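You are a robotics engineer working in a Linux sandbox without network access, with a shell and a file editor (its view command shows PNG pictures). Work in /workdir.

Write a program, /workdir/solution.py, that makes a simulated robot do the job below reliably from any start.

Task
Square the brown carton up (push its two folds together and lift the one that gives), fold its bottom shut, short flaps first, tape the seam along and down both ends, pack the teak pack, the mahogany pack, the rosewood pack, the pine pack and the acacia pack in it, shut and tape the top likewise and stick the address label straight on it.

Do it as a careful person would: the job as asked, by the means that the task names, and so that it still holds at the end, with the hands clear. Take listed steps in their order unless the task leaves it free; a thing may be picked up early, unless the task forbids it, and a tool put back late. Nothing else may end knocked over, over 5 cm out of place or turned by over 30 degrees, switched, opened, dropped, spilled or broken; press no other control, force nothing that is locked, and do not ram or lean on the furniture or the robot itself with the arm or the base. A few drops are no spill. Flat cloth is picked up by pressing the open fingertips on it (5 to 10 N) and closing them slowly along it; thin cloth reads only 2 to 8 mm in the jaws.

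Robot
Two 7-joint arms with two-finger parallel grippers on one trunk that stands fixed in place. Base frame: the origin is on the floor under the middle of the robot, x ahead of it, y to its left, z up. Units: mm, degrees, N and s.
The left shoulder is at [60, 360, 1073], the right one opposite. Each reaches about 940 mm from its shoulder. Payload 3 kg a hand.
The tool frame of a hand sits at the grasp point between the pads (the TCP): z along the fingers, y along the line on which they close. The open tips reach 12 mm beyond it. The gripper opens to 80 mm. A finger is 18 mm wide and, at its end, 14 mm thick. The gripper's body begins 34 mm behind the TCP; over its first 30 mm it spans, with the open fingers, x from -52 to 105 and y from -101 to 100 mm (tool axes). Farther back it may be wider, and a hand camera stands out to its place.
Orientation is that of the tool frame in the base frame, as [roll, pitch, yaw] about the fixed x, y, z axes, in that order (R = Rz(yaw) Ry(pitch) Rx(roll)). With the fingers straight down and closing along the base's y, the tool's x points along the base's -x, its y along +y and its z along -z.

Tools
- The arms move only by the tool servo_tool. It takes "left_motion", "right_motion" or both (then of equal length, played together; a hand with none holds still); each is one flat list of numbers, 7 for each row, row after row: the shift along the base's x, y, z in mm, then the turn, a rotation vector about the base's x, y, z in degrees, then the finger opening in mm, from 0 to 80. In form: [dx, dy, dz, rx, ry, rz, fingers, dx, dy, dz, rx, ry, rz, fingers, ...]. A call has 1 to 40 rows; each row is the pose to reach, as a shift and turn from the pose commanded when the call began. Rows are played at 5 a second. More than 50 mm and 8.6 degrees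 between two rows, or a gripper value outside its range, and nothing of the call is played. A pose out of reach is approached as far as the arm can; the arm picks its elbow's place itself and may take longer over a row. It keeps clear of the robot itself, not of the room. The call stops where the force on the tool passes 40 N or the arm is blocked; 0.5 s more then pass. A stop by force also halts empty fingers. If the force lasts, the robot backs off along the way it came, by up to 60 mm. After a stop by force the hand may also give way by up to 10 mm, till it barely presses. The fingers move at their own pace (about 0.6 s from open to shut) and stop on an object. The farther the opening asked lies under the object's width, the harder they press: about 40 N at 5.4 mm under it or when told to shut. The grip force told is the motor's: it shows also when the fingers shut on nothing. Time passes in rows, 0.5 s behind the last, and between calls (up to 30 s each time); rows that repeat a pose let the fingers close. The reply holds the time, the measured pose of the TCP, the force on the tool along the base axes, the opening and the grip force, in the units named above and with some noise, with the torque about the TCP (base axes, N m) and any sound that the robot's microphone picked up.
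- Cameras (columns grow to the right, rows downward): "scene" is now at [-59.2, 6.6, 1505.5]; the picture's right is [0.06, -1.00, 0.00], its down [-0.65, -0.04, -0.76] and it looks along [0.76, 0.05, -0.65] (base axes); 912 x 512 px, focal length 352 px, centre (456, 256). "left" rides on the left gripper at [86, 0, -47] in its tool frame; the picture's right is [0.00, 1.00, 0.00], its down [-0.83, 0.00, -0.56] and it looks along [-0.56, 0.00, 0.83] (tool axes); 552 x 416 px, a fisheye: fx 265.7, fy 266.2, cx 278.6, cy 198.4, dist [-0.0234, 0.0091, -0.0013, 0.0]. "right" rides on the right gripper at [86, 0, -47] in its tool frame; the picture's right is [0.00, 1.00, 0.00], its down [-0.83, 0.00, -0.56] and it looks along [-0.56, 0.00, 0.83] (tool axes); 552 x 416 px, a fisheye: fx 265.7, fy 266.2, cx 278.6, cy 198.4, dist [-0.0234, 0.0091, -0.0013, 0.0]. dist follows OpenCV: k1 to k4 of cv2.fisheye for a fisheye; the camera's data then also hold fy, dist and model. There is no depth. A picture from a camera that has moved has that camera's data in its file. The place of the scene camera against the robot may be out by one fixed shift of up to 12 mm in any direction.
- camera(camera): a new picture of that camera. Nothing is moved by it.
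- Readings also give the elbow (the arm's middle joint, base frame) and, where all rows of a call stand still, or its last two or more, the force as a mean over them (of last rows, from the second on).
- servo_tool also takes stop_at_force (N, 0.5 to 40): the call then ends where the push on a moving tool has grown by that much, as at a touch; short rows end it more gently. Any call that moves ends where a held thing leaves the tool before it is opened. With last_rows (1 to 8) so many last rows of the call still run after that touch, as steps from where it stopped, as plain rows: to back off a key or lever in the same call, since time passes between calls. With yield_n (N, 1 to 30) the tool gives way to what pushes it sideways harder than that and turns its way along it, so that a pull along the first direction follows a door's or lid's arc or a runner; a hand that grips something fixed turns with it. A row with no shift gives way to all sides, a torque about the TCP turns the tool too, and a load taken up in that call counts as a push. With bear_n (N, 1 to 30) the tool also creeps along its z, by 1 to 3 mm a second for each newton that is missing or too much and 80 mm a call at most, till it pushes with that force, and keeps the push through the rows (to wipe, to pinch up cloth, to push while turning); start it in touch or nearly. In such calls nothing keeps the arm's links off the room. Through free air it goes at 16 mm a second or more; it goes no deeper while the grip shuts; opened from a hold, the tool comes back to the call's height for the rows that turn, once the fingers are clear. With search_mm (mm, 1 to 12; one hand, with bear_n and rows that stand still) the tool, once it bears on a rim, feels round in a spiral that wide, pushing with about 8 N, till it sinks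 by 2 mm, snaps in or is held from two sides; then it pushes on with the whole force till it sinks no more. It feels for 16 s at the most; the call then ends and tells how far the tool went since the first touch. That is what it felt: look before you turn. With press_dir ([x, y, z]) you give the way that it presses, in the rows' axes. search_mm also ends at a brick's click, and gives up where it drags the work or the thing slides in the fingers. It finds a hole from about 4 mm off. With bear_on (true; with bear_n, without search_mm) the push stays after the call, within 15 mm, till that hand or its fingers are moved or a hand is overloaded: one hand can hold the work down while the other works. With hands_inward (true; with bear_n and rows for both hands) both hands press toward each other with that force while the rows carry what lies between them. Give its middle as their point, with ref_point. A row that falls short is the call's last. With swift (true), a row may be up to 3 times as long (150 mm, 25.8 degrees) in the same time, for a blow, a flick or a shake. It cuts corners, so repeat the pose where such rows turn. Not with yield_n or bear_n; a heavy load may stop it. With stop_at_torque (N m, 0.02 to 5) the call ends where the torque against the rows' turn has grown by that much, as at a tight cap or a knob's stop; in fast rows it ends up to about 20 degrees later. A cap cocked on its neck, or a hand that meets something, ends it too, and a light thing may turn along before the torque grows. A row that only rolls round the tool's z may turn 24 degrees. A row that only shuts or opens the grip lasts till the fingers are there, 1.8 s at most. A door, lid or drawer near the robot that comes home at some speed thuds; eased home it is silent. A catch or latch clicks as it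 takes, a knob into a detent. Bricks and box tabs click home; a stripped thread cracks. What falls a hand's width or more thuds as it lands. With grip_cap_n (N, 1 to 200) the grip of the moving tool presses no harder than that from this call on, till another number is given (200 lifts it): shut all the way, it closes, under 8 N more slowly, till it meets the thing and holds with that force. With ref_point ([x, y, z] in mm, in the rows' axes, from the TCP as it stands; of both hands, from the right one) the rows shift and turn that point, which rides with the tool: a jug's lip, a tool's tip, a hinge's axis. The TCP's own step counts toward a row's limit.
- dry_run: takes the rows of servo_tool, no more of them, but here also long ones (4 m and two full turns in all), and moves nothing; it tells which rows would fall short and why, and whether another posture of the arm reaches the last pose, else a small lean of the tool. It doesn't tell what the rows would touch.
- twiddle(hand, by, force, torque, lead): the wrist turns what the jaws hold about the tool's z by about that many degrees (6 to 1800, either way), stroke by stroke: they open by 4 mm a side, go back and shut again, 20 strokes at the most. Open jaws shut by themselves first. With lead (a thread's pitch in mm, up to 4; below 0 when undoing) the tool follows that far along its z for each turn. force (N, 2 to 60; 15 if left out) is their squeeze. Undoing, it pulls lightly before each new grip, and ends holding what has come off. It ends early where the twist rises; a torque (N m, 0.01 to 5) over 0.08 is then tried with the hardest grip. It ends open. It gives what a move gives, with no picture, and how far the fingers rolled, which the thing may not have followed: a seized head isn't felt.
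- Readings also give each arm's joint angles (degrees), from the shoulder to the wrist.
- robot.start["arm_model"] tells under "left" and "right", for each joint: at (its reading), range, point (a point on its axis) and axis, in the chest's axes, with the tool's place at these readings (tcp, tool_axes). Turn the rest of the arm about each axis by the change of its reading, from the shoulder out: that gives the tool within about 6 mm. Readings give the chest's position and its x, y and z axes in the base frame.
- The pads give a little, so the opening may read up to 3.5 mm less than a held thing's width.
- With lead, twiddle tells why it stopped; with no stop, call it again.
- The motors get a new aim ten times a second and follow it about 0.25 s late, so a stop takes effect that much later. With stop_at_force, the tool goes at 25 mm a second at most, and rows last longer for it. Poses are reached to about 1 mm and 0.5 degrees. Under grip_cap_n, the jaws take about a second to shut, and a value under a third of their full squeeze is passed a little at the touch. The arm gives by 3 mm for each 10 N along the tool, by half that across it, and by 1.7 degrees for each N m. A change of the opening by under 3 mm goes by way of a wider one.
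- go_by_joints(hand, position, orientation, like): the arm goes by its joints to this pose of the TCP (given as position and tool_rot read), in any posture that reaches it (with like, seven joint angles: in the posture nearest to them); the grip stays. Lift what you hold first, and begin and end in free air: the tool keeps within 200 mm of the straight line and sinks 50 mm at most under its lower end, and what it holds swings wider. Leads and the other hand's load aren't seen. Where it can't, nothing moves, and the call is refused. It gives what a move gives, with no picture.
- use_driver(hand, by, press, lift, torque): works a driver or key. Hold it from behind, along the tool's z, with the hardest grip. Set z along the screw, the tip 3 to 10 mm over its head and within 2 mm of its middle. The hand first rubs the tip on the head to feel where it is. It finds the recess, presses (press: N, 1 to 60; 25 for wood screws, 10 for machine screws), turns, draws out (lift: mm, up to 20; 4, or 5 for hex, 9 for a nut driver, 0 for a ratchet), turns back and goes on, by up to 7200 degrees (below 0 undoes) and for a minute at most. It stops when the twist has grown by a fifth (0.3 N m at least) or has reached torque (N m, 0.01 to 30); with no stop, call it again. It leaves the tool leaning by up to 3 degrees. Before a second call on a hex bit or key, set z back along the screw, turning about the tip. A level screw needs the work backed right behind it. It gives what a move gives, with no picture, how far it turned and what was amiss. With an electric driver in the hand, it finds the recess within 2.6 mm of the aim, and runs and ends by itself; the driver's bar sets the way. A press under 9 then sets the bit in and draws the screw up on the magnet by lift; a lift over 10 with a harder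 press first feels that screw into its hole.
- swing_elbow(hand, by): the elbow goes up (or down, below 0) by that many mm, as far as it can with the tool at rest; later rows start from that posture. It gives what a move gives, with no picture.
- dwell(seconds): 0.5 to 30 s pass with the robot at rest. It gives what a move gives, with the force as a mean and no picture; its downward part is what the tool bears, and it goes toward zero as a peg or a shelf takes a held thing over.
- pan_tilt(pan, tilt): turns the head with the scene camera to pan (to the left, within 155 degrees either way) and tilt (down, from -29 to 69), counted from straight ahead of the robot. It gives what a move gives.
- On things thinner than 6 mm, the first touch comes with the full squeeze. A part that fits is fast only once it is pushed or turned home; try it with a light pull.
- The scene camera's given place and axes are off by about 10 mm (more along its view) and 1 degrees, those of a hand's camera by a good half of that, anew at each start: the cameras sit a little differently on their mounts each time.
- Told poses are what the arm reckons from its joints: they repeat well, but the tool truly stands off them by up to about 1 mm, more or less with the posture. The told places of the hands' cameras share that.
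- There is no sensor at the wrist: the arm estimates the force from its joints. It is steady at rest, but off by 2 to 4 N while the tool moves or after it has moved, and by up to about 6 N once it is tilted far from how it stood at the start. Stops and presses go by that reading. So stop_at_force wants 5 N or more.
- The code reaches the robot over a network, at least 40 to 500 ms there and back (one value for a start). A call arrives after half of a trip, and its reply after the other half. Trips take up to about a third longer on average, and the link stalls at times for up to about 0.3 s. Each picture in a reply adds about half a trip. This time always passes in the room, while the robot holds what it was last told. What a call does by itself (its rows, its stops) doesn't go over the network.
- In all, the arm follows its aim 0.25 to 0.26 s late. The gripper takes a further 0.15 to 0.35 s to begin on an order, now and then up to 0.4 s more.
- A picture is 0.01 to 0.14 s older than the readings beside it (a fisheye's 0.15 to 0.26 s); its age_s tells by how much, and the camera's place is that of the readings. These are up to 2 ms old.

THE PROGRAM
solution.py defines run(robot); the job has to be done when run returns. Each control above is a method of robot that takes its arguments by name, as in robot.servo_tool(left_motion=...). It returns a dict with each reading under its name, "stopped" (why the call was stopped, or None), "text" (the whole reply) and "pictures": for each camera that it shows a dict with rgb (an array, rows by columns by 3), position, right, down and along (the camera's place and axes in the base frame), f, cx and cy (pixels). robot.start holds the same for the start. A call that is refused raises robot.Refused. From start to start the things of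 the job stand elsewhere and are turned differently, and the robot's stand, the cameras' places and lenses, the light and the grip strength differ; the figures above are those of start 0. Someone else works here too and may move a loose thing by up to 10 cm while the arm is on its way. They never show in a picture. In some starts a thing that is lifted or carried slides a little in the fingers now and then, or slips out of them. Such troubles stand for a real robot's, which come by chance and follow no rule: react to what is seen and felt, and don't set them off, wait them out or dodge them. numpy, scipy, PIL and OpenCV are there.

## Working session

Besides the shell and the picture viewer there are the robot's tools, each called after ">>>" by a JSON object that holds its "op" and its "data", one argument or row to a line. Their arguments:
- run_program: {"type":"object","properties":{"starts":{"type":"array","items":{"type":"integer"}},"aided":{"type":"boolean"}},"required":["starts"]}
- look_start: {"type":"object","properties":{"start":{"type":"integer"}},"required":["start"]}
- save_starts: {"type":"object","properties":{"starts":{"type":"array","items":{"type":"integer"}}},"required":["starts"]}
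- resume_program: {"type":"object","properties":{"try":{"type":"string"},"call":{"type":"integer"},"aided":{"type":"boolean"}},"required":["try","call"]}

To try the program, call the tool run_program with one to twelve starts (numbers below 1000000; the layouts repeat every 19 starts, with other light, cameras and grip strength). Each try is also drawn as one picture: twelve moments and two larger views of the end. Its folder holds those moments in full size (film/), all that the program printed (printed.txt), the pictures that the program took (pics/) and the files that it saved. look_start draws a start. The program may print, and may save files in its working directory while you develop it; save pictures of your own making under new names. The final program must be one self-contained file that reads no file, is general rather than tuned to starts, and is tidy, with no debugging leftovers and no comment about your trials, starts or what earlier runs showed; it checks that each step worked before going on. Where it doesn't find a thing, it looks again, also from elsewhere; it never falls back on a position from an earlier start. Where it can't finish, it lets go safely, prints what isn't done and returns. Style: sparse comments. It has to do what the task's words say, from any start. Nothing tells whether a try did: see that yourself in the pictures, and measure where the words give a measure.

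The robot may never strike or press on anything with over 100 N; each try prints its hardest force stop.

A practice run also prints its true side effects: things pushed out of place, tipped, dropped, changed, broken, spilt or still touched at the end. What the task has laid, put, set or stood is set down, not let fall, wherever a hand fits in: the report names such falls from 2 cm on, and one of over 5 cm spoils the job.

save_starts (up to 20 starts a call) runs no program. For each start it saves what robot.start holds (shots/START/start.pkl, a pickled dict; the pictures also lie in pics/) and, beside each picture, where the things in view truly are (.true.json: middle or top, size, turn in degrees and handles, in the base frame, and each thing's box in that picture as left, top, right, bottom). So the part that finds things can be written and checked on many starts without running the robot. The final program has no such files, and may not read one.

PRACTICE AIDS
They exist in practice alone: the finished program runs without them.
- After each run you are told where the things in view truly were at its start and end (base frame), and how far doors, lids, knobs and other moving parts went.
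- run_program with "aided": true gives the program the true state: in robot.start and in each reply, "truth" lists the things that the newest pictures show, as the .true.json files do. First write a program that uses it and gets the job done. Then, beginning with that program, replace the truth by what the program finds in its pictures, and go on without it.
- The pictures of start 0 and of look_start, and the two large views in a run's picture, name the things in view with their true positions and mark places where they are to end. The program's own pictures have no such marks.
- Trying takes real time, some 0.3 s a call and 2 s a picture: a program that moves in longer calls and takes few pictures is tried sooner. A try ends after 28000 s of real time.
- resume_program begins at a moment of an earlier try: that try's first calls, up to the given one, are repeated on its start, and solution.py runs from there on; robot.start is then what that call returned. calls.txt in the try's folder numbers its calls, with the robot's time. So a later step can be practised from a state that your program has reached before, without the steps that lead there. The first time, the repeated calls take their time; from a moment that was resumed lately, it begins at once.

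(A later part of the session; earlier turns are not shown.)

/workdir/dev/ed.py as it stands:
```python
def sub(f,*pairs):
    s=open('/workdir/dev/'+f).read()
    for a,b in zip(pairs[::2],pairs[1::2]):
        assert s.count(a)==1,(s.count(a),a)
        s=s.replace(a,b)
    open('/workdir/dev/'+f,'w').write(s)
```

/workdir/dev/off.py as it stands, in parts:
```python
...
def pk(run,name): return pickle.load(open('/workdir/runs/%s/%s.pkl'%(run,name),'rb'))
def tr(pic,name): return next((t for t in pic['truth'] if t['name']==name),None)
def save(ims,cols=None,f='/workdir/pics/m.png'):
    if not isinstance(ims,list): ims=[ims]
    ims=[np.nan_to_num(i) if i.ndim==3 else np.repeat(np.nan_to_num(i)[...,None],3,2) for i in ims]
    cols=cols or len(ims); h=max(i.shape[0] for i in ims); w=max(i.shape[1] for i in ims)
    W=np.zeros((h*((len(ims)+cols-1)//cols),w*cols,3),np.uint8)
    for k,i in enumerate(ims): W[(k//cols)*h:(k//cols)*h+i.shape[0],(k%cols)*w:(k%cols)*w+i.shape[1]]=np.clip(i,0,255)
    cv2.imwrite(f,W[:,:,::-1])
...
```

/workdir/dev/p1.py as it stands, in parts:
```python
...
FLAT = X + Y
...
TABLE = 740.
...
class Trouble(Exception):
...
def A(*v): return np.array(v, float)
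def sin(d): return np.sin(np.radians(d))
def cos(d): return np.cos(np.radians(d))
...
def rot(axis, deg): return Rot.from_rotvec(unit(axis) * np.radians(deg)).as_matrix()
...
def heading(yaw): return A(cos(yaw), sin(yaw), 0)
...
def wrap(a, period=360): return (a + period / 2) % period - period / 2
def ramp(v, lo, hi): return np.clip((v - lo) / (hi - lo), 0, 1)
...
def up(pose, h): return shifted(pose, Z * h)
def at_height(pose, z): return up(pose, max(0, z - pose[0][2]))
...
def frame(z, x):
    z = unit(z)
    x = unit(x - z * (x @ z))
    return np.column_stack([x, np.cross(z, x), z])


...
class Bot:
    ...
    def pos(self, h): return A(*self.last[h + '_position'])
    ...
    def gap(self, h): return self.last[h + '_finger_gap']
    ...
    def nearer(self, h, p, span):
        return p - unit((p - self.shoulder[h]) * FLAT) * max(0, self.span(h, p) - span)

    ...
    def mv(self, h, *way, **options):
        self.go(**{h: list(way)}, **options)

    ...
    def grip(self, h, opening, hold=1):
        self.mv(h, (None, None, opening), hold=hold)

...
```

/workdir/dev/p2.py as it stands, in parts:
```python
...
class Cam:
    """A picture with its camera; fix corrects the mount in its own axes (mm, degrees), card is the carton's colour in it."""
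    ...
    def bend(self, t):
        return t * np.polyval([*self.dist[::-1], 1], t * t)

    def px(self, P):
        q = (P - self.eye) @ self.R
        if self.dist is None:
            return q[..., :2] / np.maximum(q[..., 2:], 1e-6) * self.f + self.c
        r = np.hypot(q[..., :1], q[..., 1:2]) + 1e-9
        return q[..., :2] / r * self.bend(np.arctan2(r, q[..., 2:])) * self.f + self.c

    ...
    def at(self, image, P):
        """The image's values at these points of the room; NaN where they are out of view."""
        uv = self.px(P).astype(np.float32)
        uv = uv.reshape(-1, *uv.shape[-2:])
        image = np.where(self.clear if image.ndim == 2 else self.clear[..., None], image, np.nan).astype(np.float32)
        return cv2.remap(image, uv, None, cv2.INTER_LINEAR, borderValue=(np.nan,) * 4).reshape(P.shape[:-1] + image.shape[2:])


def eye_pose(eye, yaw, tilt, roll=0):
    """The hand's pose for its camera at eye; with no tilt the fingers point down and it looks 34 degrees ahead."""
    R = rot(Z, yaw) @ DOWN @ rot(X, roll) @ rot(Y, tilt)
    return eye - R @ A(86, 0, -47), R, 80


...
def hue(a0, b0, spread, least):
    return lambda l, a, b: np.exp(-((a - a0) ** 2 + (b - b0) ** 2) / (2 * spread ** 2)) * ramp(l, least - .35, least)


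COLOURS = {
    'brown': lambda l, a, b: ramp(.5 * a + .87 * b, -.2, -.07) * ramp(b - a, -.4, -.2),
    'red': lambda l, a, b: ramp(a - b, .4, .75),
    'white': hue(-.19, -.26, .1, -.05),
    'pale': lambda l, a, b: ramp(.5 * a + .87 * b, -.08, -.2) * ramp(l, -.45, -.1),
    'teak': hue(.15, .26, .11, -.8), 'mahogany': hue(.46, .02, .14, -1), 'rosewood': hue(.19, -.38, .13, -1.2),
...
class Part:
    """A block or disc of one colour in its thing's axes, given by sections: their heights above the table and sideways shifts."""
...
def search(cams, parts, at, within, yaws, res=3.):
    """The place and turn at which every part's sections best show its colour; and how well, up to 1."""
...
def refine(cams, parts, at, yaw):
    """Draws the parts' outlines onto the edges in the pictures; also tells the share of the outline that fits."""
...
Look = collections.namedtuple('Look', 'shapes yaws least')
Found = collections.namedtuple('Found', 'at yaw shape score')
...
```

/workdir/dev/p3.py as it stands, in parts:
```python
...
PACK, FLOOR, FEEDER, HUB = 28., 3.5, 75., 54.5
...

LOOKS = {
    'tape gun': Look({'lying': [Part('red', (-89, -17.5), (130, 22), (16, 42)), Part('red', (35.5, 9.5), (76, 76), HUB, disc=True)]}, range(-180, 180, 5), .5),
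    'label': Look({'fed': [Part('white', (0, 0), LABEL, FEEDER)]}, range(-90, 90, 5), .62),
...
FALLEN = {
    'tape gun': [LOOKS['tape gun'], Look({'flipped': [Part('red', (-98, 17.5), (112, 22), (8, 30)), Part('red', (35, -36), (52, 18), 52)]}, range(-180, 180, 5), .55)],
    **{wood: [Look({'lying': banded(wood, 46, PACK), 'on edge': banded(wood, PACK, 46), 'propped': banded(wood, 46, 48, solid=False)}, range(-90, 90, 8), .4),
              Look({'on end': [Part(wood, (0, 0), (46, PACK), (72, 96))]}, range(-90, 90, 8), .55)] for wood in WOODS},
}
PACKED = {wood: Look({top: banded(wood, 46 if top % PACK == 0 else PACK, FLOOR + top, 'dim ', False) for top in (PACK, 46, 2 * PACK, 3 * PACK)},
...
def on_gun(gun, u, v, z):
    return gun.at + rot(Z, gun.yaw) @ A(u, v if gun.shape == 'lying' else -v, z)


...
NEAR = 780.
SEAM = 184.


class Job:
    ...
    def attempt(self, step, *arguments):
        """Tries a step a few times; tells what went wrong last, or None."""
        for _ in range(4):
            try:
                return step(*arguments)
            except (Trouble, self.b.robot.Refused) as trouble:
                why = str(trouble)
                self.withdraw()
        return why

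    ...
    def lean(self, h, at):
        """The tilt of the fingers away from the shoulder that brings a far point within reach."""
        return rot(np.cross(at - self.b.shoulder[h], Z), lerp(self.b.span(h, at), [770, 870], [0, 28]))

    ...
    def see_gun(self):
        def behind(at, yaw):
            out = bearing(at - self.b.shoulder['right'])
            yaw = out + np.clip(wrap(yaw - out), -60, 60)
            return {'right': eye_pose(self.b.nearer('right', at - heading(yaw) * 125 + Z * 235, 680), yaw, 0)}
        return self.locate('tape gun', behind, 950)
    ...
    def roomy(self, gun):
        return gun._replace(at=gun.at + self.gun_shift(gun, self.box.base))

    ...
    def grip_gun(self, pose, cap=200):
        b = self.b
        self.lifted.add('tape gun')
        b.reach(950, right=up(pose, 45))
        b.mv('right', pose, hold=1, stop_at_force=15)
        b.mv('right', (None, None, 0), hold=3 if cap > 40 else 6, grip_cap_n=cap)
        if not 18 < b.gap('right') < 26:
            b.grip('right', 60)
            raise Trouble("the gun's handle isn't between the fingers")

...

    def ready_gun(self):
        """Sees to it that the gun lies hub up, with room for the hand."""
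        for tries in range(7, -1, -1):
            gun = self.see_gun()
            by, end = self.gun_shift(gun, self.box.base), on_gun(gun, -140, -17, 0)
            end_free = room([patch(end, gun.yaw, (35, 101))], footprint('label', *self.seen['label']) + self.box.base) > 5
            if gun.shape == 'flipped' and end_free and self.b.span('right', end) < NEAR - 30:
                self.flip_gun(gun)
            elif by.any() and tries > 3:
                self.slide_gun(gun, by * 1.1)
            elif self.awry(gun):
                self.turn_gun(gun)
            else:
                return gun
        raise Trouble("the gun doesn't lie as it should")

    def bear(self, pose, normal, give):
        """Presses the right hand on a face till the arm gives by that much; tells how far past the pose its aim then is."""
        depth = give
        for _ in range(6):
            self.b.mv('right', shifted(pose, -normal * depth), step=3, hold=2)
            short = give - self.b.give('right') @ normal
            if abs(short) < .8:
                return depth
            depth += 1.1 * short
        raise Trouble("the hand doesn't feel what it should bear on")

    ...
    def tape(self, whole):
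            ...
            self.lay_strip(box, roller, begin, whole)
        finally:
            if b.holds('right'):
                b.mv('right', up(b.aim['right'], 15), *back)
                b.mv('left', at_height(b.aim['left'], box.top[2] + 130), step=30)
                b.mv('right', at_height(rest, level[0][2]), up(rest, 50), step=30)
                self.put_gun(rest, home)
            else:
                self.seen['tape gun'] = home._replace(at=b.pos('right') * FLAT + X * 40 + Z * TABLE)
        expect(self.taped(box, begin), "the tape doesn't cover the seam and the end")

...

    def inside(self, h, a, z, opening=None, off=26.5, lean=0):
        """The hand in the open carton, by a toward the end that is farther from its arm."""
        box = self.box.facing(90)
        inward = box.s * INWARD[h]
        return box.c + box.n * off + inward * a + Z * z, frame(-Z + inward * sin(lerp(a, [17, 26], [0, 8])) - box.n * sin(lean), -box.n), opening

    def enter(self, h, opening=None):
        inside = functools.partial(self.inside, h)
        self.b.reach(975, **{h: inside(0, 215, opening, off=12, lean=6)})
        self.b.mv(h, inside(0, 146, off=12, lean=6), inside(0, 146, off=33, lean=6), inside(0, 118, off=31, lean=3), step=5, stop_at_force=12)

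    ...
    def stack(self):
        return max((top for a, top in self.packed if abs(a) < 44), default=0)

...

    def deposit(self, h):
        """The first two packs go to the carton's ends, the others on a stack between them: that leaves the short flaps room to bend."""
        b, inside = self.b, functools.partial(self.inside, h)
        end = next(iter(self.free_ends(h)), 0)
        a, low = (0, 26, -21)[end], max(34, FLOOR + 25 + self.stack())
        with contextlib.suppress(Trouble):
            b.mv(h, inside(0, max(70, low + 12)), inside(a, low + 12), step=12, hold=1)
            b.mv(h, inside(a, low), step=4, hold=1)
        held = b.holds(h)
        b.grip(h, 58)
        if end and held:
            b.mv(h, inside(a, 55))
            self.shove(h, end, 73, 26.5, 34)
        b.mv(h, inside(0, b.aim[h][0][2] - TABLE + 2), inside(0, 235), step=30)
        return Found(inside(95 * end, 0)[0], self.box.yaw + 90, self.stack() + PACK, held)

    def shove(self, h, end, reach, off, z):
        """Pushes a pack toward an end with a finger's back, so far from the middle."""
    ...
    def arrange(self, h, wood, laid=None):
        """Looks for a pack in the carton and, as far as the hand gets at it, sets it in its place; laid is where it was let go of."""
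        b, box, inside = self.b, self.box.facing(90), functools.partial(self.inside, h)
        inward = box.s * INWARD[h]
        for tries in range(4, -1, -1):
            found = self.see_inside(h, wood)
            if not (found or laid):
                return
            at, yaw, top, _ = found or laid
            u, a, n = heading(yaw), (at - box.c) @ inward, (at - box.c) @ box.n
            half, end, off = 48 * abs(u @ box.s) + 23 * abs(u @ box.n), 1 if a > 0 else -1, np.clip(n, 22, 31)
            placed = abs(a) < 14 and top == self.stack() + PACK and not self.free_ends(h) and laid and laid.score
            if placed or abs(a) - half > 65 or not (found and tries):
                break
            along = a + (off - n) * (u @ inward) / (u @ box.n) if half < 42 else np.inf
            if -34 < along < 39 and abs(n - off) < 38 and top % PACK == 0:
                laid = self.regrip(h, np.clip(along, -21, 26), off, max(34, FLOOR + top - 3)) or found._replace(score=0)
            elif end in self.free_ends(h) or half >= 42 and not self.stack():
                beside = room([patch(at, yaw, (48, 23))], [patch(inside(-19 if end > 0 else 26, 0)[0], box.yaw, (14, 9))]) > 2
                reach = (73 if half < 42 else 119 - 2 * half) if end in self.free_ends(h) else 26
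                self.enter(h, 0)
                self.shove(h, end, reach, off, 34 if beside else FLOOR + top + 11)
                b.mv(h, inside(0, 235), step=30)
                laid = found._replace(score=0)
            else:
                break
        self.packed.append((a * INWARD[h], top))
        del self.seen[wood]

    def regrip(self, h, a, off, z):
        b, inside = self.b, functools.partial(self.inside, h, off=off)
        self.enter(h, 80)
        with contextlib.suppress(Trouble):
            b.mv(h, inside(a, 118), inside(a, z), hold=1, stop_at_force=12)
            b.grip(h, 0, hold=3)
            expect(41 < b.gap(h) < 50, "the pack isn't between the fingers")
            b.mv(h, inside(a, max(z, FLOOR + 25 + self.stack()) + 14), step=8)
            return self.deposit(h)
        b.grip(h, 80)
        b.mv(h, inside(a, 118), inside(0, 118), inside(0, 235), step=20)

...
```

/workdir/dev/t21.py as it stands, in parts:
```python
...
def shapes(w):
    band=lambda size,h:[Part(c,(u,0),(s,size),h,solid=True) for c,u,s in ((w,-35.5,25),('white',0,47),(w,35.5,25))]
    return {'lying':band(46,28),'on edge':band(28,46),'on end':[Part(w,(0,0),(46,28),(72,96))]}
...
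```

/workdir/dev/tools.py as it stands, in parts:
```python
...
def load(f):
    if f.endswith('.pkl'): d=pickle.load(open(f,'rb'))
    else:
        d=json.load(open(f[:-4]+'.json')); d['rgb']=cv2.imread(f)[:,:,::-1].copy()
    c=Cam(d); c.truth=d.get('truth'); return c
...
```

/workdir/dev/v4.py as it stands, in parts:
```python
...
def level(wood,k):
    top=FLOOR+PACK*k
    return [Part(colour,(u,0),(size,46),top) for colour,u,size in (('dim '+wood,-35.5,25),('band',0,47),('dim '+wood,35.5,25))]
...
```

View /workdir/pics/m.png

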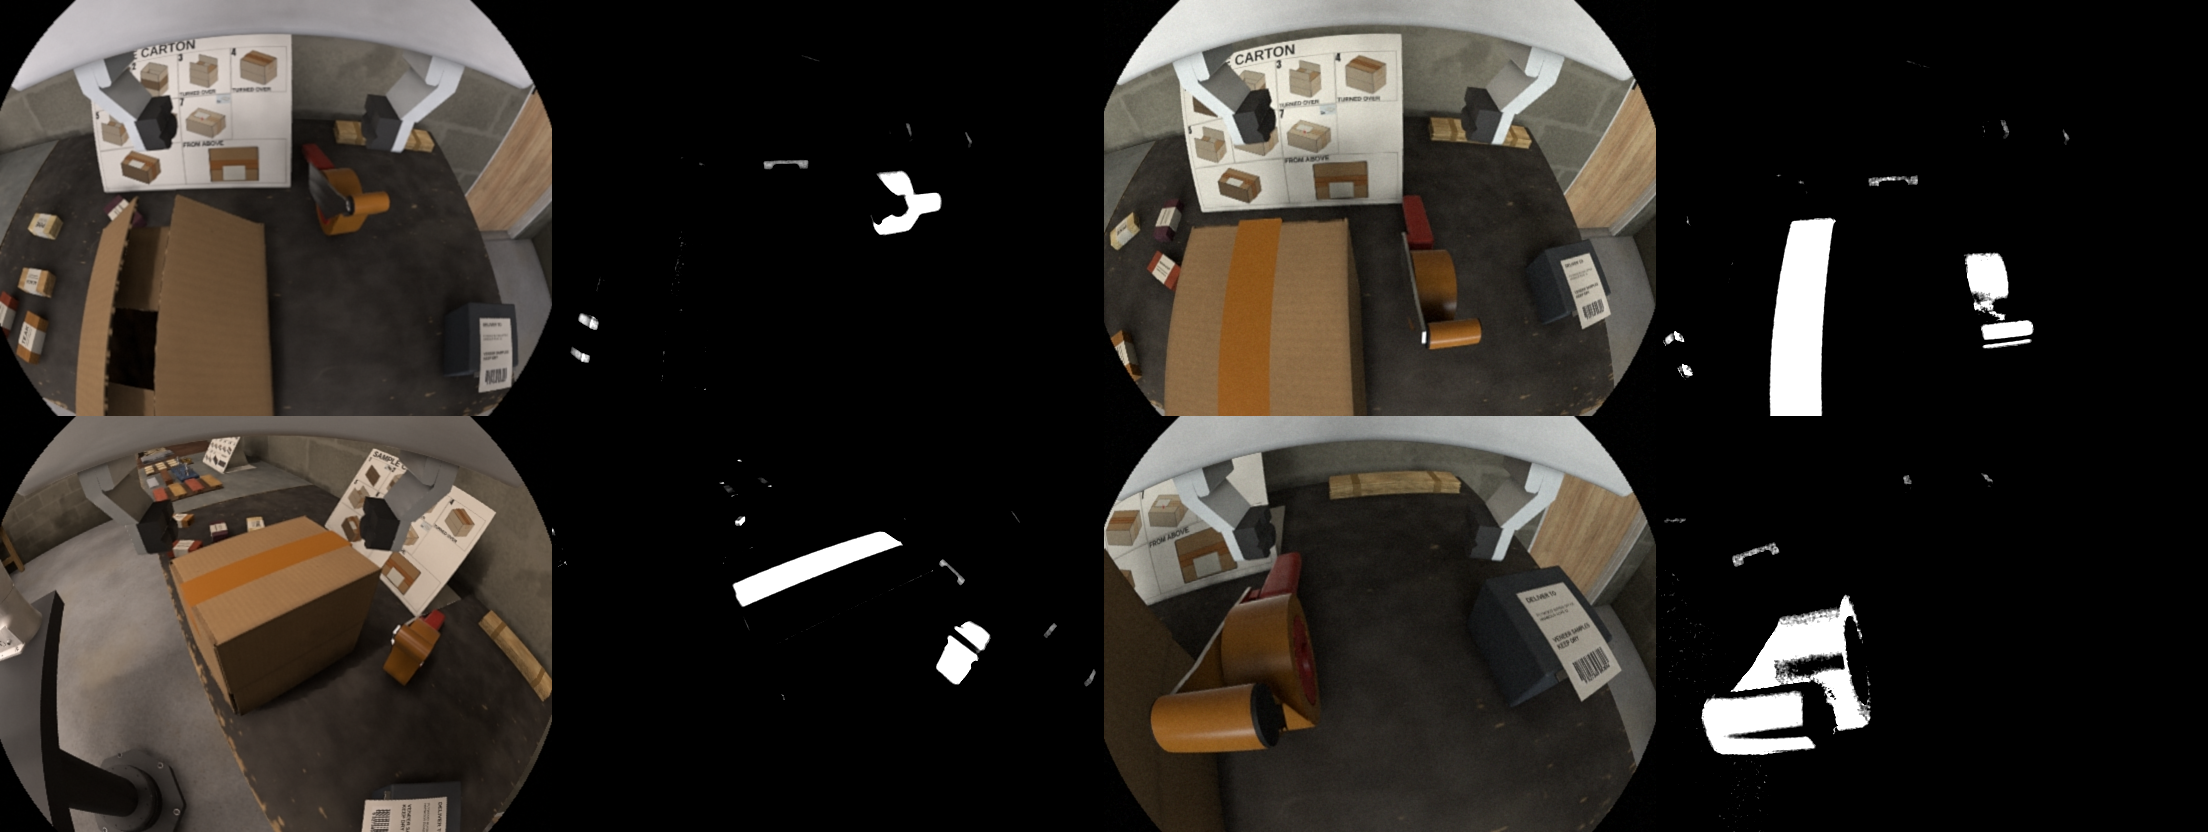

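```bash
cd /workdir/dev; cp p3.py p3.b6; cp p2.py p2.b6; python3 - <<'E'
from ed import sub
sub('p3.py',
"        for _ in range(4):\n            try:\n                return step", "        for _ in range(6):\n            try:\n                return step",
'''    def deposit(self, h):
        """The first two packs go to the carton's ends, the others on a stack between them: that leaves the short flaps room to bend."""
        b, inside = self.b, functools.partial(self.inside, h)
        end = next''', '''    def deposit(self, h, lag=0):
        """The first two packs go to the carton's ends, the others on a stack between them: that leaves the short flaps room to bend."""
        off = np.clip(ACROSS - lag, *PLAY)
        b, inside = self.b, functools.partial(self.inside, h, off=off)
        end = next''',
"            self.shove(h, end, 73, 26.5, 34)", "            self.shove(h, end, 73, np.clip(off + lag, *PLAY), 34)",
"opening=None, off=26.5, lean=0", "opening=None, off=ACROSS, lean=0",
"SEAM = 184.\n", "SEAM = 184.\nACROSS, PLAY = 26.5, (22, 31)  # How far past the open carton's middle the hand fits in.\n",
"np.clip(n, 22, 31)", "np.clip(n, *PLAY)",
"        for tries in range(4, -1, -1):\n            found = self.see_inside", "        for tries in range(6, -1, -1):\n            found = self.see_inside",
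"""max(34, FLOOR + top - 3)) or found._replace(score=0)
""", """max(34, FLOOR + top - 3), n - off) or found._replace(score=0)
            elif tries > 4 and not (laid and laid.score or self.stack()) and half < 42 and top % PACK == 0:
                self.draw_back(h, a, off, 2 * FLOOR + top + 12)
                laid = found._replace(score=0)
""",
'''    def regrip(self, h, a, off, z):
        b, inside''', '''    def draw_back(self, h, a, off, z):
        """Draws a pack from an end toward the middle under one fingertip."""
        b, inside, end = self.b, functools.partial(self.inside, h, off=off), np.sign(a)
        on = np.clip(a - 47 * end, -21, 17)
        self.enter(h, 80)
        with contextlib.suppress(Trouble):
            b.mv(h, inside(on, 118), inside(on, z + 8), step=20)
            b.mv(h, inside(on, z - 4.5), step=3, hold=1)
            b.mv(h, *[inside(-17 * end, z - 4.5, opening) for opening in range(80, 29, -10)], step=6, hold=1)
        b.mv(h, up(b.aim[h], 15), inside(0, 118), inside(0, 235), step=20)

    def regrip(self, h, a, off, z, lag):
        """Takes a pack up again, lag off its middle, and sets it down in its place."""
        b, inside''',
"""            b.mv(h, inside(a, max(z, FLOOR + 25 + self.stack()) + 14), step=8)
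            return self.deposit(h)""", """            b.mv(h, inside(a, max(z, FLOOR + 25 + self.stack()) + 40), step=10)
            return self.deposit(h, lag)""",
)
E
grep -n "def deposit" -A18 p3.py; grep -a "regrip\|deposit" ../runs/069_start460/log.txt | cut -c1-120 | tail -32 | head -20
```

```text
874:    def deposit(self, h, lag=0):
875-        """The first two packs go to the carton's ends, the others on a stack between them: that leaves the short flaps room to bend."""
876-        off = np.clip(ACROSS - lag, *PLAY)
877-        b, inside = self.b, functools.partial(self.inside, h, off=off)
878-        end = next(iter(self.free_ends(h)), 0)
879-        a, low = (0, 26, -21)[end], max(34, FLOOR + 25 + self.stack())
880-        with contextlib.suppress(Trouble):
881-            b.mv(h, inside(0, max(70, low + 12)), inside(a, low + 12), step=12, hold=1)
882-            b.mv(h, inside(a, low), step=4, hold=1)
883-        held = b.holds(h)
884-        b.grip(h, 58)
885-        if end and held:
886-            b.mv(h, inside(a, 55))
887-            self.shove(h, end, 73, np.clip(off + lag, *PLAY), 34)
888-        b.mv(h, inside(0, b.aim[h][0][2] - TABLE + 2), inside(0, 235), step=30)
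889-        return Found(inside(95 * end, 0)[0], self.box.yaw + 90, self.stack() + PACK, held)
890-
891-    def shove(self, h, end, reach, off, z):
892-        """Pushes a pack toward an end with a finger's back, so far from the middle."""
#553 t=895 deposit:1341<stow:1327 | l [708.  -2. 786.] g[-0.1  0.1 -0.5] F[0. 0. 1.] 45.2/34 q[28 56  1 74 -1 49 30]
#554 t=896 deposit:1342<stow:1327 | l [708.  -2. 776.] g[0.1 0.1 1.6] F[-0.  2.  6.] 45.2/33 q[28 57  1 73 -1 49 30]
#555 t=898 deposit:1344<stow:1327 | l [708.  -2. 776.] g[0.1 0.1 1.5] F[-0.  1.  1.] 58.3/0 q[28 57  1 73 -1 49 30]
#556 t=899 deposit:1346<stow:1327 | l [708.  -3. 796.] g[-0.3 -0.5  0.7] F[2. 1. 1.] 58.3/0 q[28 55  1 74 -1 50 30]
#557 t=900 shove:1356<deposit:1347 | l [708. -49. 795.] g[-0.2  0.5 -0.3] F[1. 2. 2.] 0.0/27 q[26 58  6 70  2 47 28]
#558 t=903 shove:1357<deposit:1347 | l [708.  -5. 774.] g[ 0.1 -0.3  0.1] F[-0. -0.  1.] 0.0/27 q[28 58  1 72 -1 49 30]
#559 t=906 shove:1358<deposit:1347 | l [708.  -5. 774.] g[-0.1 -0.4 -0.4] F[2. 1. 2.] 80.1/0 q[28 57  1 73 -1 48 30]
#560 t=907 shove:1359<deposit:1347 | l [708. -24. 776.] g[-0.5 -0.1 -0.1] F[0. 1. 1.] 60.0/0 q[29 59  1 69 -1 50 31]
#561 t=909 deposit:1348<stow:1327 | l [708. -24. 974.] g[-0.4 -0.5 -1.2] F[2. 0. 0.] 60.0/0 q[29 43  1 68 -1 68 31]
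#589 t=952 deposit:1341<stow:1327 | l [713. -24. 848.] g[ 0.1 -0.6 -0.4] F[0. 1. 1.] 79.6/0 q[28 55  2 65  0 61 29]
#590 t=954 deposit:1341<stow:1327 | l [713. -24. 848.] g[-0.5 -0.6 -0.3] F[1. 0. 1.] 0.0/26 q[28 55  2 66  0 61 29]
  FORCED DROP pack [713. -24. 848.] deposit:1341<stow:1327
#591 t=956 deposit:1344<stow:1327 | l [713. -24. 848.] g[-0.5 -0.6 -0.3] F[ 2. -1.  0.] 58.1/0 q[28 55  2 66  0 61 29]
#592 t=958 deposit:1348<stow:1327 | l [709. -24. 975.] g[-0.3 -0.3 -0.2] F[1. 0. 1.] 58.1/0 q[29 43  1 67 -1 69 30]
#594 t=959 enter:1312<regrip:1402 | l [695. -24. 975.] g[-0.4 -0.4 -0.2] F[2. 1. 1.] 80.1/0 q[28 45  2 63  0 76 29]
#596 t=961 enter:1312<regrip:1402 | l [695. -24. 955.] g[-0.5 -0.7  0.2] F[1. 1. 1.] 80.1/0 q[28 46  2 65  0 73 29]
#597 t=967 enter:1313<regrip:1402 | l [714. -24. 858.] g[ 0.1 -0.4 -0.2] F[ 0. -0.  3.] 80.1/0 q[28 54  2 64  0 63 29]
#598 t=971 regrip:1404<arrange:1387 | l [712. -24. 773.] g[-0.4 -0.1 -0.9] F[1. 2. 2.] 80.1/0 q[29 61  1 67 -1 51 30]
#599 t=973 regrip:1405<arrange:1387 | l [712. -24. 773.] g[-0.4 -0.1 -0.7] F[0. 1. 1.] 45.6/33 q[29 61  1 67 -1 51 30]
#600 t=974 regrip:1407<arrange:1387 | l [712. -24. 788.] g[-0.4 -0.1 -0.4] F[-0.  0. -2.] 45.6/33 q[29 59  1 68 -1 52 30
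```

```bash
cd /workdir/dev; cat > w2.py <<'E'
exec(open('off.py').read())
import re
COLOURS['tape']=lambda l,a,b: ramp(b+.2*np.minimum(l,0)*0,.05,.2)*ramp(a-b,.4,.2)
def wheel(u,z,radius,width,v=0):
    part=Part('tape',(u,v),(1.4*radius,width),(z-.7*radius,z+.7*radius))
    part.corners=np.array([A(u+radius*cos(t),v+k*width/2,TABLE+z+radius*sin(t)) for t in range(0,360,15) for k in (-1,1)])
    return part
look=Look({'on edge':[wheel(37,56,55.5,48),wheel(114,149,14,48)]},range(-180,180,6),.3)
ims=[]
import sys
for run,frm in (('069_start459',240),('069_start468',290),('068_start444',165),('069_start471',320),('069_start474',870)):
    log=open('/workdir/runs/%s/log.txt'%run).read()
    names=[n for n in re.findall(r'pic (\d+[lr]) (?:locate|survey)',log) if int(n[:-1])>=frm][:7]
    for n in names:
        p=pk(run,n); c=Cam(p,p['fix'],p['card']); t=tr(p,'red tape gun')
        t0=time.time(); s,at,yaw=search([c],look.shapes['on edge'],A(745,-100),(235,500),look.yaws); a2,y2,fit=refine([c],look.shapes['on edge'],at,yaw)
        print(run,n,'%.2f fit %.2f'%(s,fit),at[:2],yaw,a2[:2].round(),round(y2),t and (t['centre'],t['yaw']),'%.1fs'%(time.time()-t0))
        if n[-1]=='r' and len(ims)<12 and run[-3:] in('459','468','444'):
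            im=p['rgb'].copy()
            for part in look.shapes['on edge']:
                for uv in c.px(part.corners@rot(Z,y2).T+a2*FLAT): cv2.circle(im,tuple(int(v) for v in uv),1,(0,255,0),-1)
            ims.append(im[::-1,::-1])
save(ims,4)
E
python3 w2.py
```

```text
069_start459 246r 0.11 fit 0.00 [835. -64.] -162 [835. -64.] -162 None 0.2s
069_start459 252l 0.19 fit 0.22 [535. 353.] 0 [526. 337.] 9 None 0.2s
069_start459 253r 0.62 fit 0.47 [ 964. -226.] -180 [ 966. -212.] -174 None 0.2s
069_start459 257l 0.18 fit 0.00 [562. 311.] 0 [562. 311.] 0 None 0.3s
069_start459 258r 0.39 fit 0.53 [ 967. -232.] -180 [ 966. -203.] -167 None 0.3s
069_start459 262l 0.14 fit 0.00 [547. 377.] 12 [548. 370.] 28 None 0.2s
069_start459 263r 0.44 fit 0.29 [ 976. -178.] -150 [ 988. -189.] -168 None 0.2s
069_start468 294r 0.44 fit 0.46 [ 814. -193.] -180 [ 817. -195.] -178 ([814.0, -195.0, 789.0], -178.0) 0.2s
069_start468 300l 0.21 fit 0.00 [514. 305.] 24 [523. 299.] 34 ([814.0, -195.0, 789.0], -178.0) 0.2s
069_start468 301r 0.27 fit 0.53 [ 826. -199.] -180 [ 815. -195.] -177 ([814.0, -195.0, 789.0], -178.0) 0.3s
069_start468 305l 0.17 fit 0.00 [ 616. -145.] 42 [ 616. -145.] 42 ([814.0, -195.0, 789.0], -178.0) 0.2s
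069_start468 306r 0.59 fit 0.36 [ 817. -202.] -180 [ 813. -196.] -180 ([814.0, -195.0, 789.0], -178.0) 0.2s
069_start468 310l 0.11 fit 0.00 [532. 347.] 36 [532. 347.] 36 ([814.0, -195.0, 789.0], -178.0) 0.2s
069_start468 311r 0.57 fit 0.31 [ 808. -175.] -174 [ 808. -155.] -169 ([814.0, -195.0, 789.0], -178.0) 0.3s
068_start444 171r 0.42 fit 0.12 [784. -13.] -138 [781. -11.] -135 ([817.0, -62.0, 789.0], -164.0) 0.2s
068_start444 177l 0.23 fit 0.00 [514. 398.] 0 [519. 405.] -11 None 0.3s
068_start444 178r 0.31 fit 0.47 [808. -64.] -162 [812. -64.] -163 None 0.3s
068_start444 182l 0.14 fit 0.00 [616. 248.] 78 [616. 248.] 78 ([817.0, -62.0, 789.0], -164.0) 0.2s
068_start444 183r 0.74 fit 0.35 [820. -73.] -168 [817. -62.] -164 ([817.0, -62.0, 789.0], -164.0) 0.3s
068_start444 187l 0.12 fit 0.00 [685. 395.] 150 [698. 407.] 165 ([817.0, -62.0, 789.0], -164.0) 0.2s
068_start444 188r 0.38 fit 0.28 [808. -37.] -156 [803. -20.] -135 ([817.0, -62.0, 789.0], -164.0) 0.3s
069_start471 402l 0.09 fit 0.00 [571. 245.] 60 [571. 245.] 60 None 0.2s
069_start471 440l 0.15 fit 0.00 [598. 332.] -90 [598. 332.] -90 None 0.2s
069_start471 477l 0.15 fit 0.00 [661. 344.] -90 [661. 344.] -90 None 0.3s
069_start471 538l 0.11 fit 0.00 [595. 167.] 18 [595. 167.] 18 None 0.2s
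069_start471 571l 0.11 fit 0.00 [613. 251.] -48 [613. 251.] -48 None 0.2s
069_start471 583l 0.12 fit 0.00 [610. 251.] -48 [610. 251.] -48 None 0.2s
069_start471 586l 0.11 fit 0.00 [619. 257.] -54 [619. 257.] -54 None 0.2s
069_start474 890r 0.12 fit 0.00 [ 562. -289.] -96 [ 562. -289.] -96 ([763.0, -140.0, 819.0], -65.0) 0.2s
069_start474 925r 0.28 fit 0.00 [ 847. -214.] -168 [ 847. -217.] -174 ([769.0, -188.0, 813.0], -84.0) 0.4s
069_start474 930l 0.23 fit 0.11 [742. 155.] -90 [742. 153.] -85 ([769.0, -188.0, 813.0], -84.0) 0.3s
069_start474 931r 0.35 fit 0.19 [ 811. -202.] -126 [ 802. -194.] -127 ([769.0, -188.0, 813.0], -84.0) 0.3s
069_start474 935l 0.21 fit 0.17 [745. 140.] -84 [745. 140.] -87 ([769.0, -188.0, 813.0], -84.0) 0.2s
069_start474 936r 0.47 fit 0.14 [ 814. -181.] -120 [ 820. -182.] -128 ([769.0, -188.0, 813.0], -84.0) 0.2s
069_start474 940l 0.11 fit 0.00 [931. 191.] 138 [931. 191.] 138 ([769.0, -188.0, 813.0], -84.0) 0.2s
```

View /workdir/pics/m.png

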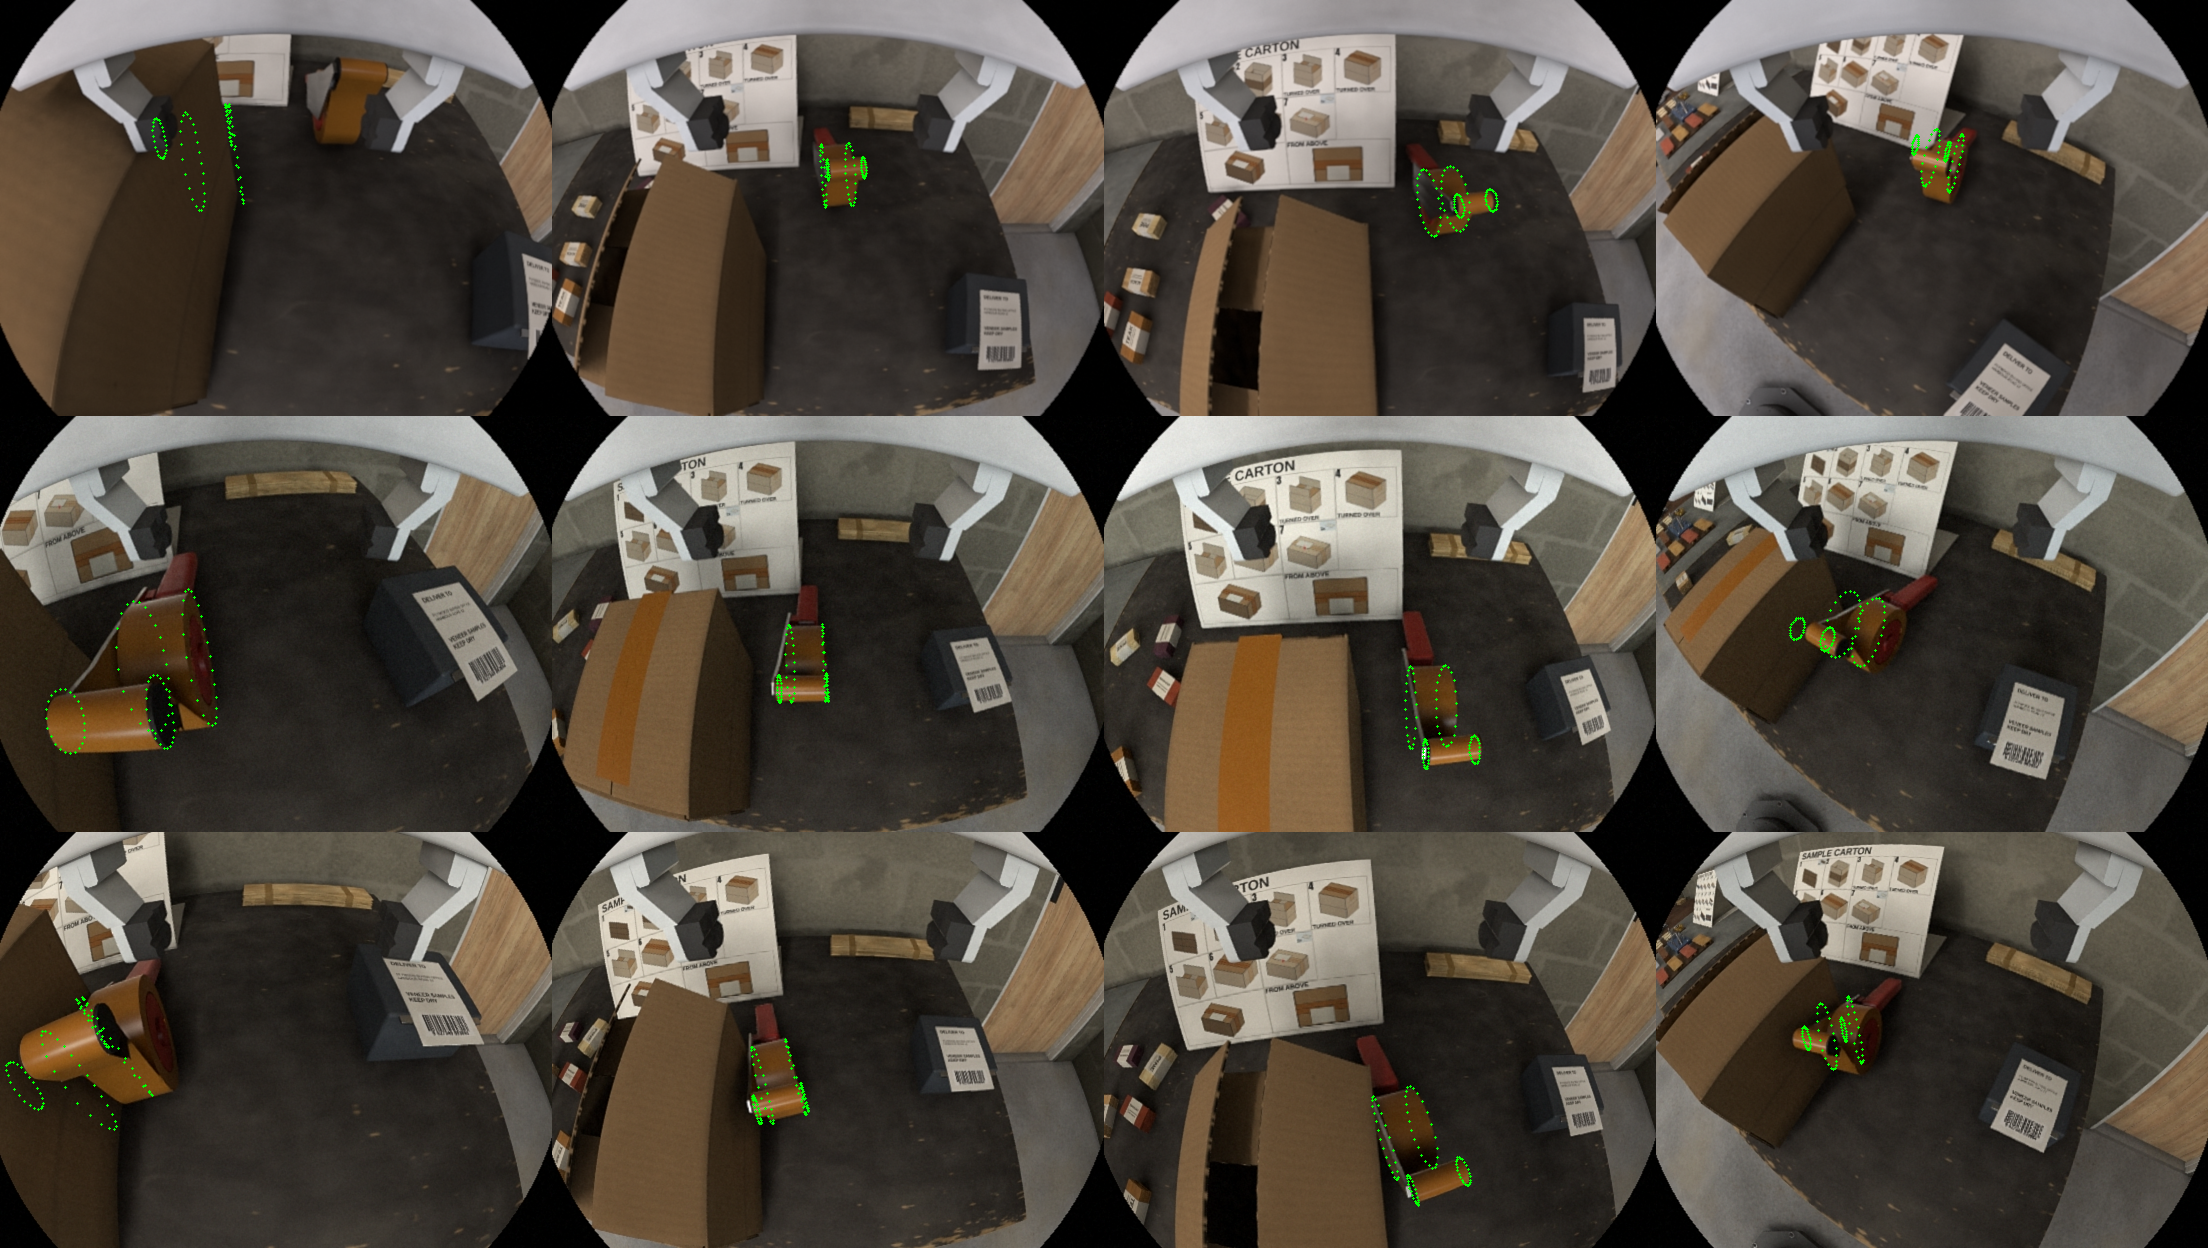

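```bash
cd /workdir/dev; cat > w3.py <<'E'
exec(open('off.py').read())
import re,sys
COLOURS['tape']=lambda l,a,b: ramp(b,.05,.2)*ramp(a-b,.4,.2)
def wheel(u,z,radius):
    part=Part('tape',(u,0),(1.4*radius,48),(z-.7*radius,z+.7*radius))
    part.corners=np.array([A(u+radius*cos(t),v,TABLE+z+radius*sin(t)) for t in range(0,360,15) for v in (-24,24)])
    return part
look=Look({'on edge':[wheel(37,56,55.5),wheel(114,149,14),Part('red',(-112,0),(64,30),32)]},range(-180,180,6),.3)
for run,frm in (('069_start459',240),('069_start468',290),('068_start444',165),('069_start474',870),('068_start447',270),('069_start467',207),('068_start442',200)):
    log=open('/workdir/runs/%s/log.txt'%run).read()
    names=[n for n in re.findall(r'pic (\d+[lr]) (?:locate|survey)',log) if int(n[:-1])>=frm][:7]
    out=[]
    for n in names:
        p=pk(run,n); c=Cam(p,p['fix'],p['card']); t=tr(p,'red tape gun')
        s,at,yaw=search([c],look.shapes['on edge'],A(745,-100),(235,500),look.yaws); a2,y2,fit=refine([c],look.shapes['on edge'],at,yaw)
        out.append('%s %.2f/%.2f'%(n,s,fit)+(' (%d %d %d)'%(*a2[:2],y2) if s>.28 else ''))
    print(run,t and (t['centre'],t['yaw']),' | '.join(out))
E
python3 w3.py
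```

```text
069_start459 None 246r 0.10/0.00 | 252l 0.12/0.17 | 253r 0.55/0.48 (961 -207 -169) | 257l 0.10/0.00 | 258r 0.36/0.49 (966 -205 -169) | 262l 0.11/0.00 | 263r 0.30/0.42 (963 -204 -168)
069_start468 ([814.0, -195.0, 789.0], -178.0) 294r 0.36/0.37 (812 -196 -179) | 300l 0.13/0.16 | 301r 0.29/0.53 (814 -196 -178) | 305l 0.16/0.16 | 306r 0.53/0.40 (812 -194 -177) | 310l 0.10/0.00 | 311r 0.48/0.52 (814 -197 180)
068_start444 ([817.0, -62.0, 789.0], -164.0) 171r 0.17/0.47 | 177l 0.13/0.14 | 178r 0.34/0.49 (812 -64 -163) | 182l 0.12/0.00 | 183r 0.70/0.38 (816 -61 -163) | 187l 0.10/0.00 | 188r 0.28/0.57 (816 -65 -164)
069_start474 ([769.0, -188.0, 813.0], -84.0) 890r 0.10/0.00 | 925r 0.21/0.00 | 930l 0.15/0.08 | 931r 0.23/0.15 | 935l 0.19/0.23 | 936r 0.36/0.15 (780 -177 -98) | 940l 0.10/0.00
068_start447 ([583.0, -121.0, 781.0], 0.0) 284r 0.10/0.00 | 290l 0.13/0.00 | 291r 0.18/0.15 | 295l 0.14/0.00 | 296r 0.12/0.00 | 300l 0.15/0.23 | 301r 0.14/0.22
069_start467 ([703.0, -24.0, 970.0], -176.0) 225r 0.24/0.08 | 231l 0.15/0.35 | 232r 0.10/0.12 | 236l 0.14/0.14 | 237r 0.10/0.15 | 241l 0.15/0.11 | 242r 0.14/0.00
068_start442 None 217r 0.11/0.00 | 223l 0.16/0.22 | 224r 0.15/0.08
```

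```bash
cd /workdir/dev; python3 - <<'E'
from ed import sub
sub('p2.py',
"""    'white': hue(""", """    'tape': lambda l, a, b: ramp(b, .05, .2) * ramp(a - b, .4, .2),
    'white': hue(""")
sub('p3.py',
"""LOOKS = {
""", '''def wheel(u, z, radius):
    """A roll of tape that stands on its rim."""
    part = Part('tape', (u, 0), (1.4 * radius, 48), (z - .7 * radius, z + .7 * radius))
    part.corners = np.array([A(u + radius * cos(t), v, TABLE + z + radius * sin(t)) for t in range(0, 360, 15) for v in (-24, 24)])
    return part


LOOKS = {
''',
"""    'tape gun': [LOOKS['tape gun'], Look({'flipped': [Part('red', (-98, 17.5), (112, 22), (8, 30)), Part('red', (35, -36), (52, 18), 52)]}, range(-180, 180, 5), .55)],
""", """    'tape gun': [LOOKS['tape gun'],
                 Look({'flipped': [Part('red', (-98, 17.5), (112, 22), (8, 30)), Part('red', (35, -36), (52, 18), 52)]}, range(-180, 180, 5), .55),
                 Look({'on edge': [wheel(37, 56, 55.5), wheel(114, 149, 14), Part('red', (-112, 0), (64, 30), 32)]}, range(108, 253, 6), .27)],
""",
"""            yaw = out + np.clip(wrap(yaw - out), -60, 60)
            return {'right': eye_pose(self.b.nearer('right', at - heading(yaw) * 125 + Z * 235, 680), yaw, 0)}""",
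"""            height, yaw = 235 if abs(wrap(yaw - out)) < 80 else 350, out + np.clip(wrap(yaw - out, 180), -60, 60)
            return {'right': eye_pose(self.b.nearer('right', at - heading(yaw) * 125 + Z * height, 680), yaw, 0)}""",
"""        if not 18 < b.gap('right') < 26:
            b.grip('right', 60)
            raise Trouble("the gun's handle isn't between the fingers")""", """        if not 18 < b.gap('right') < 29:
            b.grip('right', 60)
            raise Trouble("the gun isn't between the fingers")""",
'''    def ready_gun(self):''', '''    def tip_gun(self, gun):
        """Takes a gun that stands on edge by its roller, draws it to a free spot and tips it over, hub up."""
        b, spot = self.b, self.roomy(Found(A(680, self.gun_home.at[1], TABLE), 180, 'lying', 1))
        roller, to = gun.at + heading(gun.yaw) * 114 + Z * 149, on_gun(spot, 141, -25, 0)

        def hand(at, yaw, t):
            side = heading(yaw - 90)
            return at, frame(-Z * cos(50 - t) + side * sin(50 - t), -side)

        self.grip_gun((roller, self.lean('right', roller) @ hand(roller, gun.yaw, 0)[1], 60))
        b.mv('right', (roller + Z * 10,), (A(roller[0], min(roller[1], to[1]), roller[2] + 10),), hand(to + Z * 159, 180, 0), step=12)
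        b.mv('right', *[hand(to + Z * (149 * cos(t) + 29 * sin(t) + 6), 180 + t / 3, t) for t in range(5, 61, 5)], hold=1)
        b.grip('right', 60, hold=3)
        self.seen['tape gun'] = spot
        b.mv('right', at_height(b.aim['right'], 1000), step=25)

    def ready_gun(self):''',
"""            if gun.shape == 'flipped' and end_free""", """            if gun.shape == 'on edge':
                self.tip_gun(gun)
            elif gun.shape == 'flipped' and end_free""",
"""                self.seen['tape gun'] = home._replace(at=b.pos('right') * FLAT + X * 40 + Z * TABLE)""",
"""                hung = b.pos('right')[2] > level[0][2] + 40
                self.seen['tape gun'] = home._replace(at=b.pos('right') * FLAT + X * (130 if hung else 40) + Z * TABLE, yaw=180 * hung)""")
E
grep -n "def ready_gun" -A20 p3.py | head -5; cat mkr.py; grep -a "^STEP\|FORCED" ../runs/068_start444/log.txt | head -12; ls ../runs/068_start444/state*
```

```text
601:    def ready_gun(self):
602-        """Sees to it that the gun lies hub up, with room for the hand."""
603-        for tries in range(7, -1, -1):
604-            gun = self.see_gun()
605-            by, end = self.gun_shift(gun, self.box.base), on_gun(gun, -140, -17, 0)
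import sys, base64, pickle
run, state, exp = sys.argv[1:4]
src = ''.join(open('/workdir/dev/%s' % f).read() for f in ('p1.py', 'p2.py', 'p3.py', 'dbg.py'))
blob = None if run == '-' else base64.b64encode(open('/workdir/runs/%s/state%s.pk' % (run, state), 'rb').read())
src += '''
import base64
_BLOB = %r
def run(robot):
    spy = _Spy(robot)
    if _BLOB:
        st = pickle.loads(base64.b64decode(_BLOB))
        spy.start = dict(spy.start)
        spy.start.setdefault('arm_model', {h: {'point': [[60, k * 360, 0]]} for h, k in zip(HANDS, (1, -1))})
        spy.start.setdefault('chest position', A(0, 0, 1073)); spy.start.setdefault('chest axes', np.eye(3))
    j = Job(spy)
    if _BLOB:
        j.__dict__.update(st['job']); j.box = j.box and Box(*j.box); j.b.mount, j.b.card = st['mount'], st['card']
        j.seen = {k: Found(*(*v, 'lying', 1)[:4]) for k, v in j.seen.items()}; j.gun_rest = j.gun_rest and Found(*(*j.gun_rest, 'lying', 1)[:4])
        _S['n'] = %d
    exp(j, j.b)
def rest_of(j, first):
    steps = j.steps()
    for name, step, *arguments in steps[first:]:
        why = j.attempt(step, *arguments)
        if why:
            print('Stopped', name, why); return
''' % (blob, int(sys.argv[4]) if len(sys.argv) > 4 else int(state) if run != '-' else 0) + open('/workdir/dev/' + exp).read()
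open('/workdir/solution.py', 'w').write(src); compile(src, 's', 'exec')
STEP take_stock () call 0
STEP square () call 23
STEP stand_up () call 64
STEP fold_short (160, 0, 4) call 76
STEP swing (4.0,) call 94
STEP fold_long () call 118
STEP tape (True,) call 125
  FORCED DROP gun [ 696. -112. 1168.] tape:1109
STEP tape (True,) call 159
STEP tape (True,) call 193
STEP tape (True,) call 227
../runs/068_start444/state000.pk
../runs/068_start444/state023.pk
../runs/068_start444/state064.pk
../runs/068_start444/state076.pk
../runs/068_start444/state094.pk
../runs/068_start444/state118.pk
../runs/068_start444/state125.pk
../runs/068_start444/state159.pk
../runs/068_start444/state193.pk
../runs/068_start444/state227.pk
```

```bash
cd /workdir/dev; sed -i 's/on_gun(spot, 141, -25, 0)/on_gun(spot, 141, -15, 0)/' p3.py
python3 - <<'E'
s=open('mkr.py').read()
s=s.replace("j.gun_rest = j.gun_rest and Found(*(*j.gun_rest, 'lying', 1)[:4])","j.gun_home = Found(*j.gun_home) if isinstance(j.gun_home, tuple) and len(j.gun_home) == 4 else j.seen['tape gun']; j.lifted = getattr(j, 'fallen', j.lifted)")
open('mkr.py','w').write(s)
import pickle
print({k:v for k,v in pickle.load(open('/workdir/runs/068_start444/state159.pk','rb'))['job'].items() if k!='seen'})
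E
cat > x3.py <<'E'
def exp(j, b):
    j.gun_home = Found(A(764, -197, TABLE), -3, 'lying', 1); j.lifted.add('tape gun')
    j.seen['tape gun'] = Found(A(826, -112, TABLE), 180, 'lying', 1)
    print(j.ready_gun())
E
python3 mkr.py 068_start444 159 x3.py; grep -n "^ *159\|^ *158" ../runs/068_start444/calls.txt | cut -c1-150
```

```text
{'fallen': {'tape gun'}, 'middle': np.float64(128.47190034044468), 'free_ends': [-1, 1], 'stack': 0, 'carton': array([710.72362377,  87.13938862, 740.        ]), 'box': (array([676.34680366,  39.43479136, 740.        ]), np.float64(183.88003976588254), 183.0), 'place': array([675.,  40., 740.]), 'gun_home': array([ 764.44487474, -197.0638382 ,  740.        ]), 'gun_rest': (array([ 763.51827436, -196.65207826,  740.        ]), np.float64(-2.737416857744784), 'lying', 0.8494279980659485), 'strip_cut': None}
158:158 300.0 s swing_elbow
159:159 301.2 s swing_elbow
```

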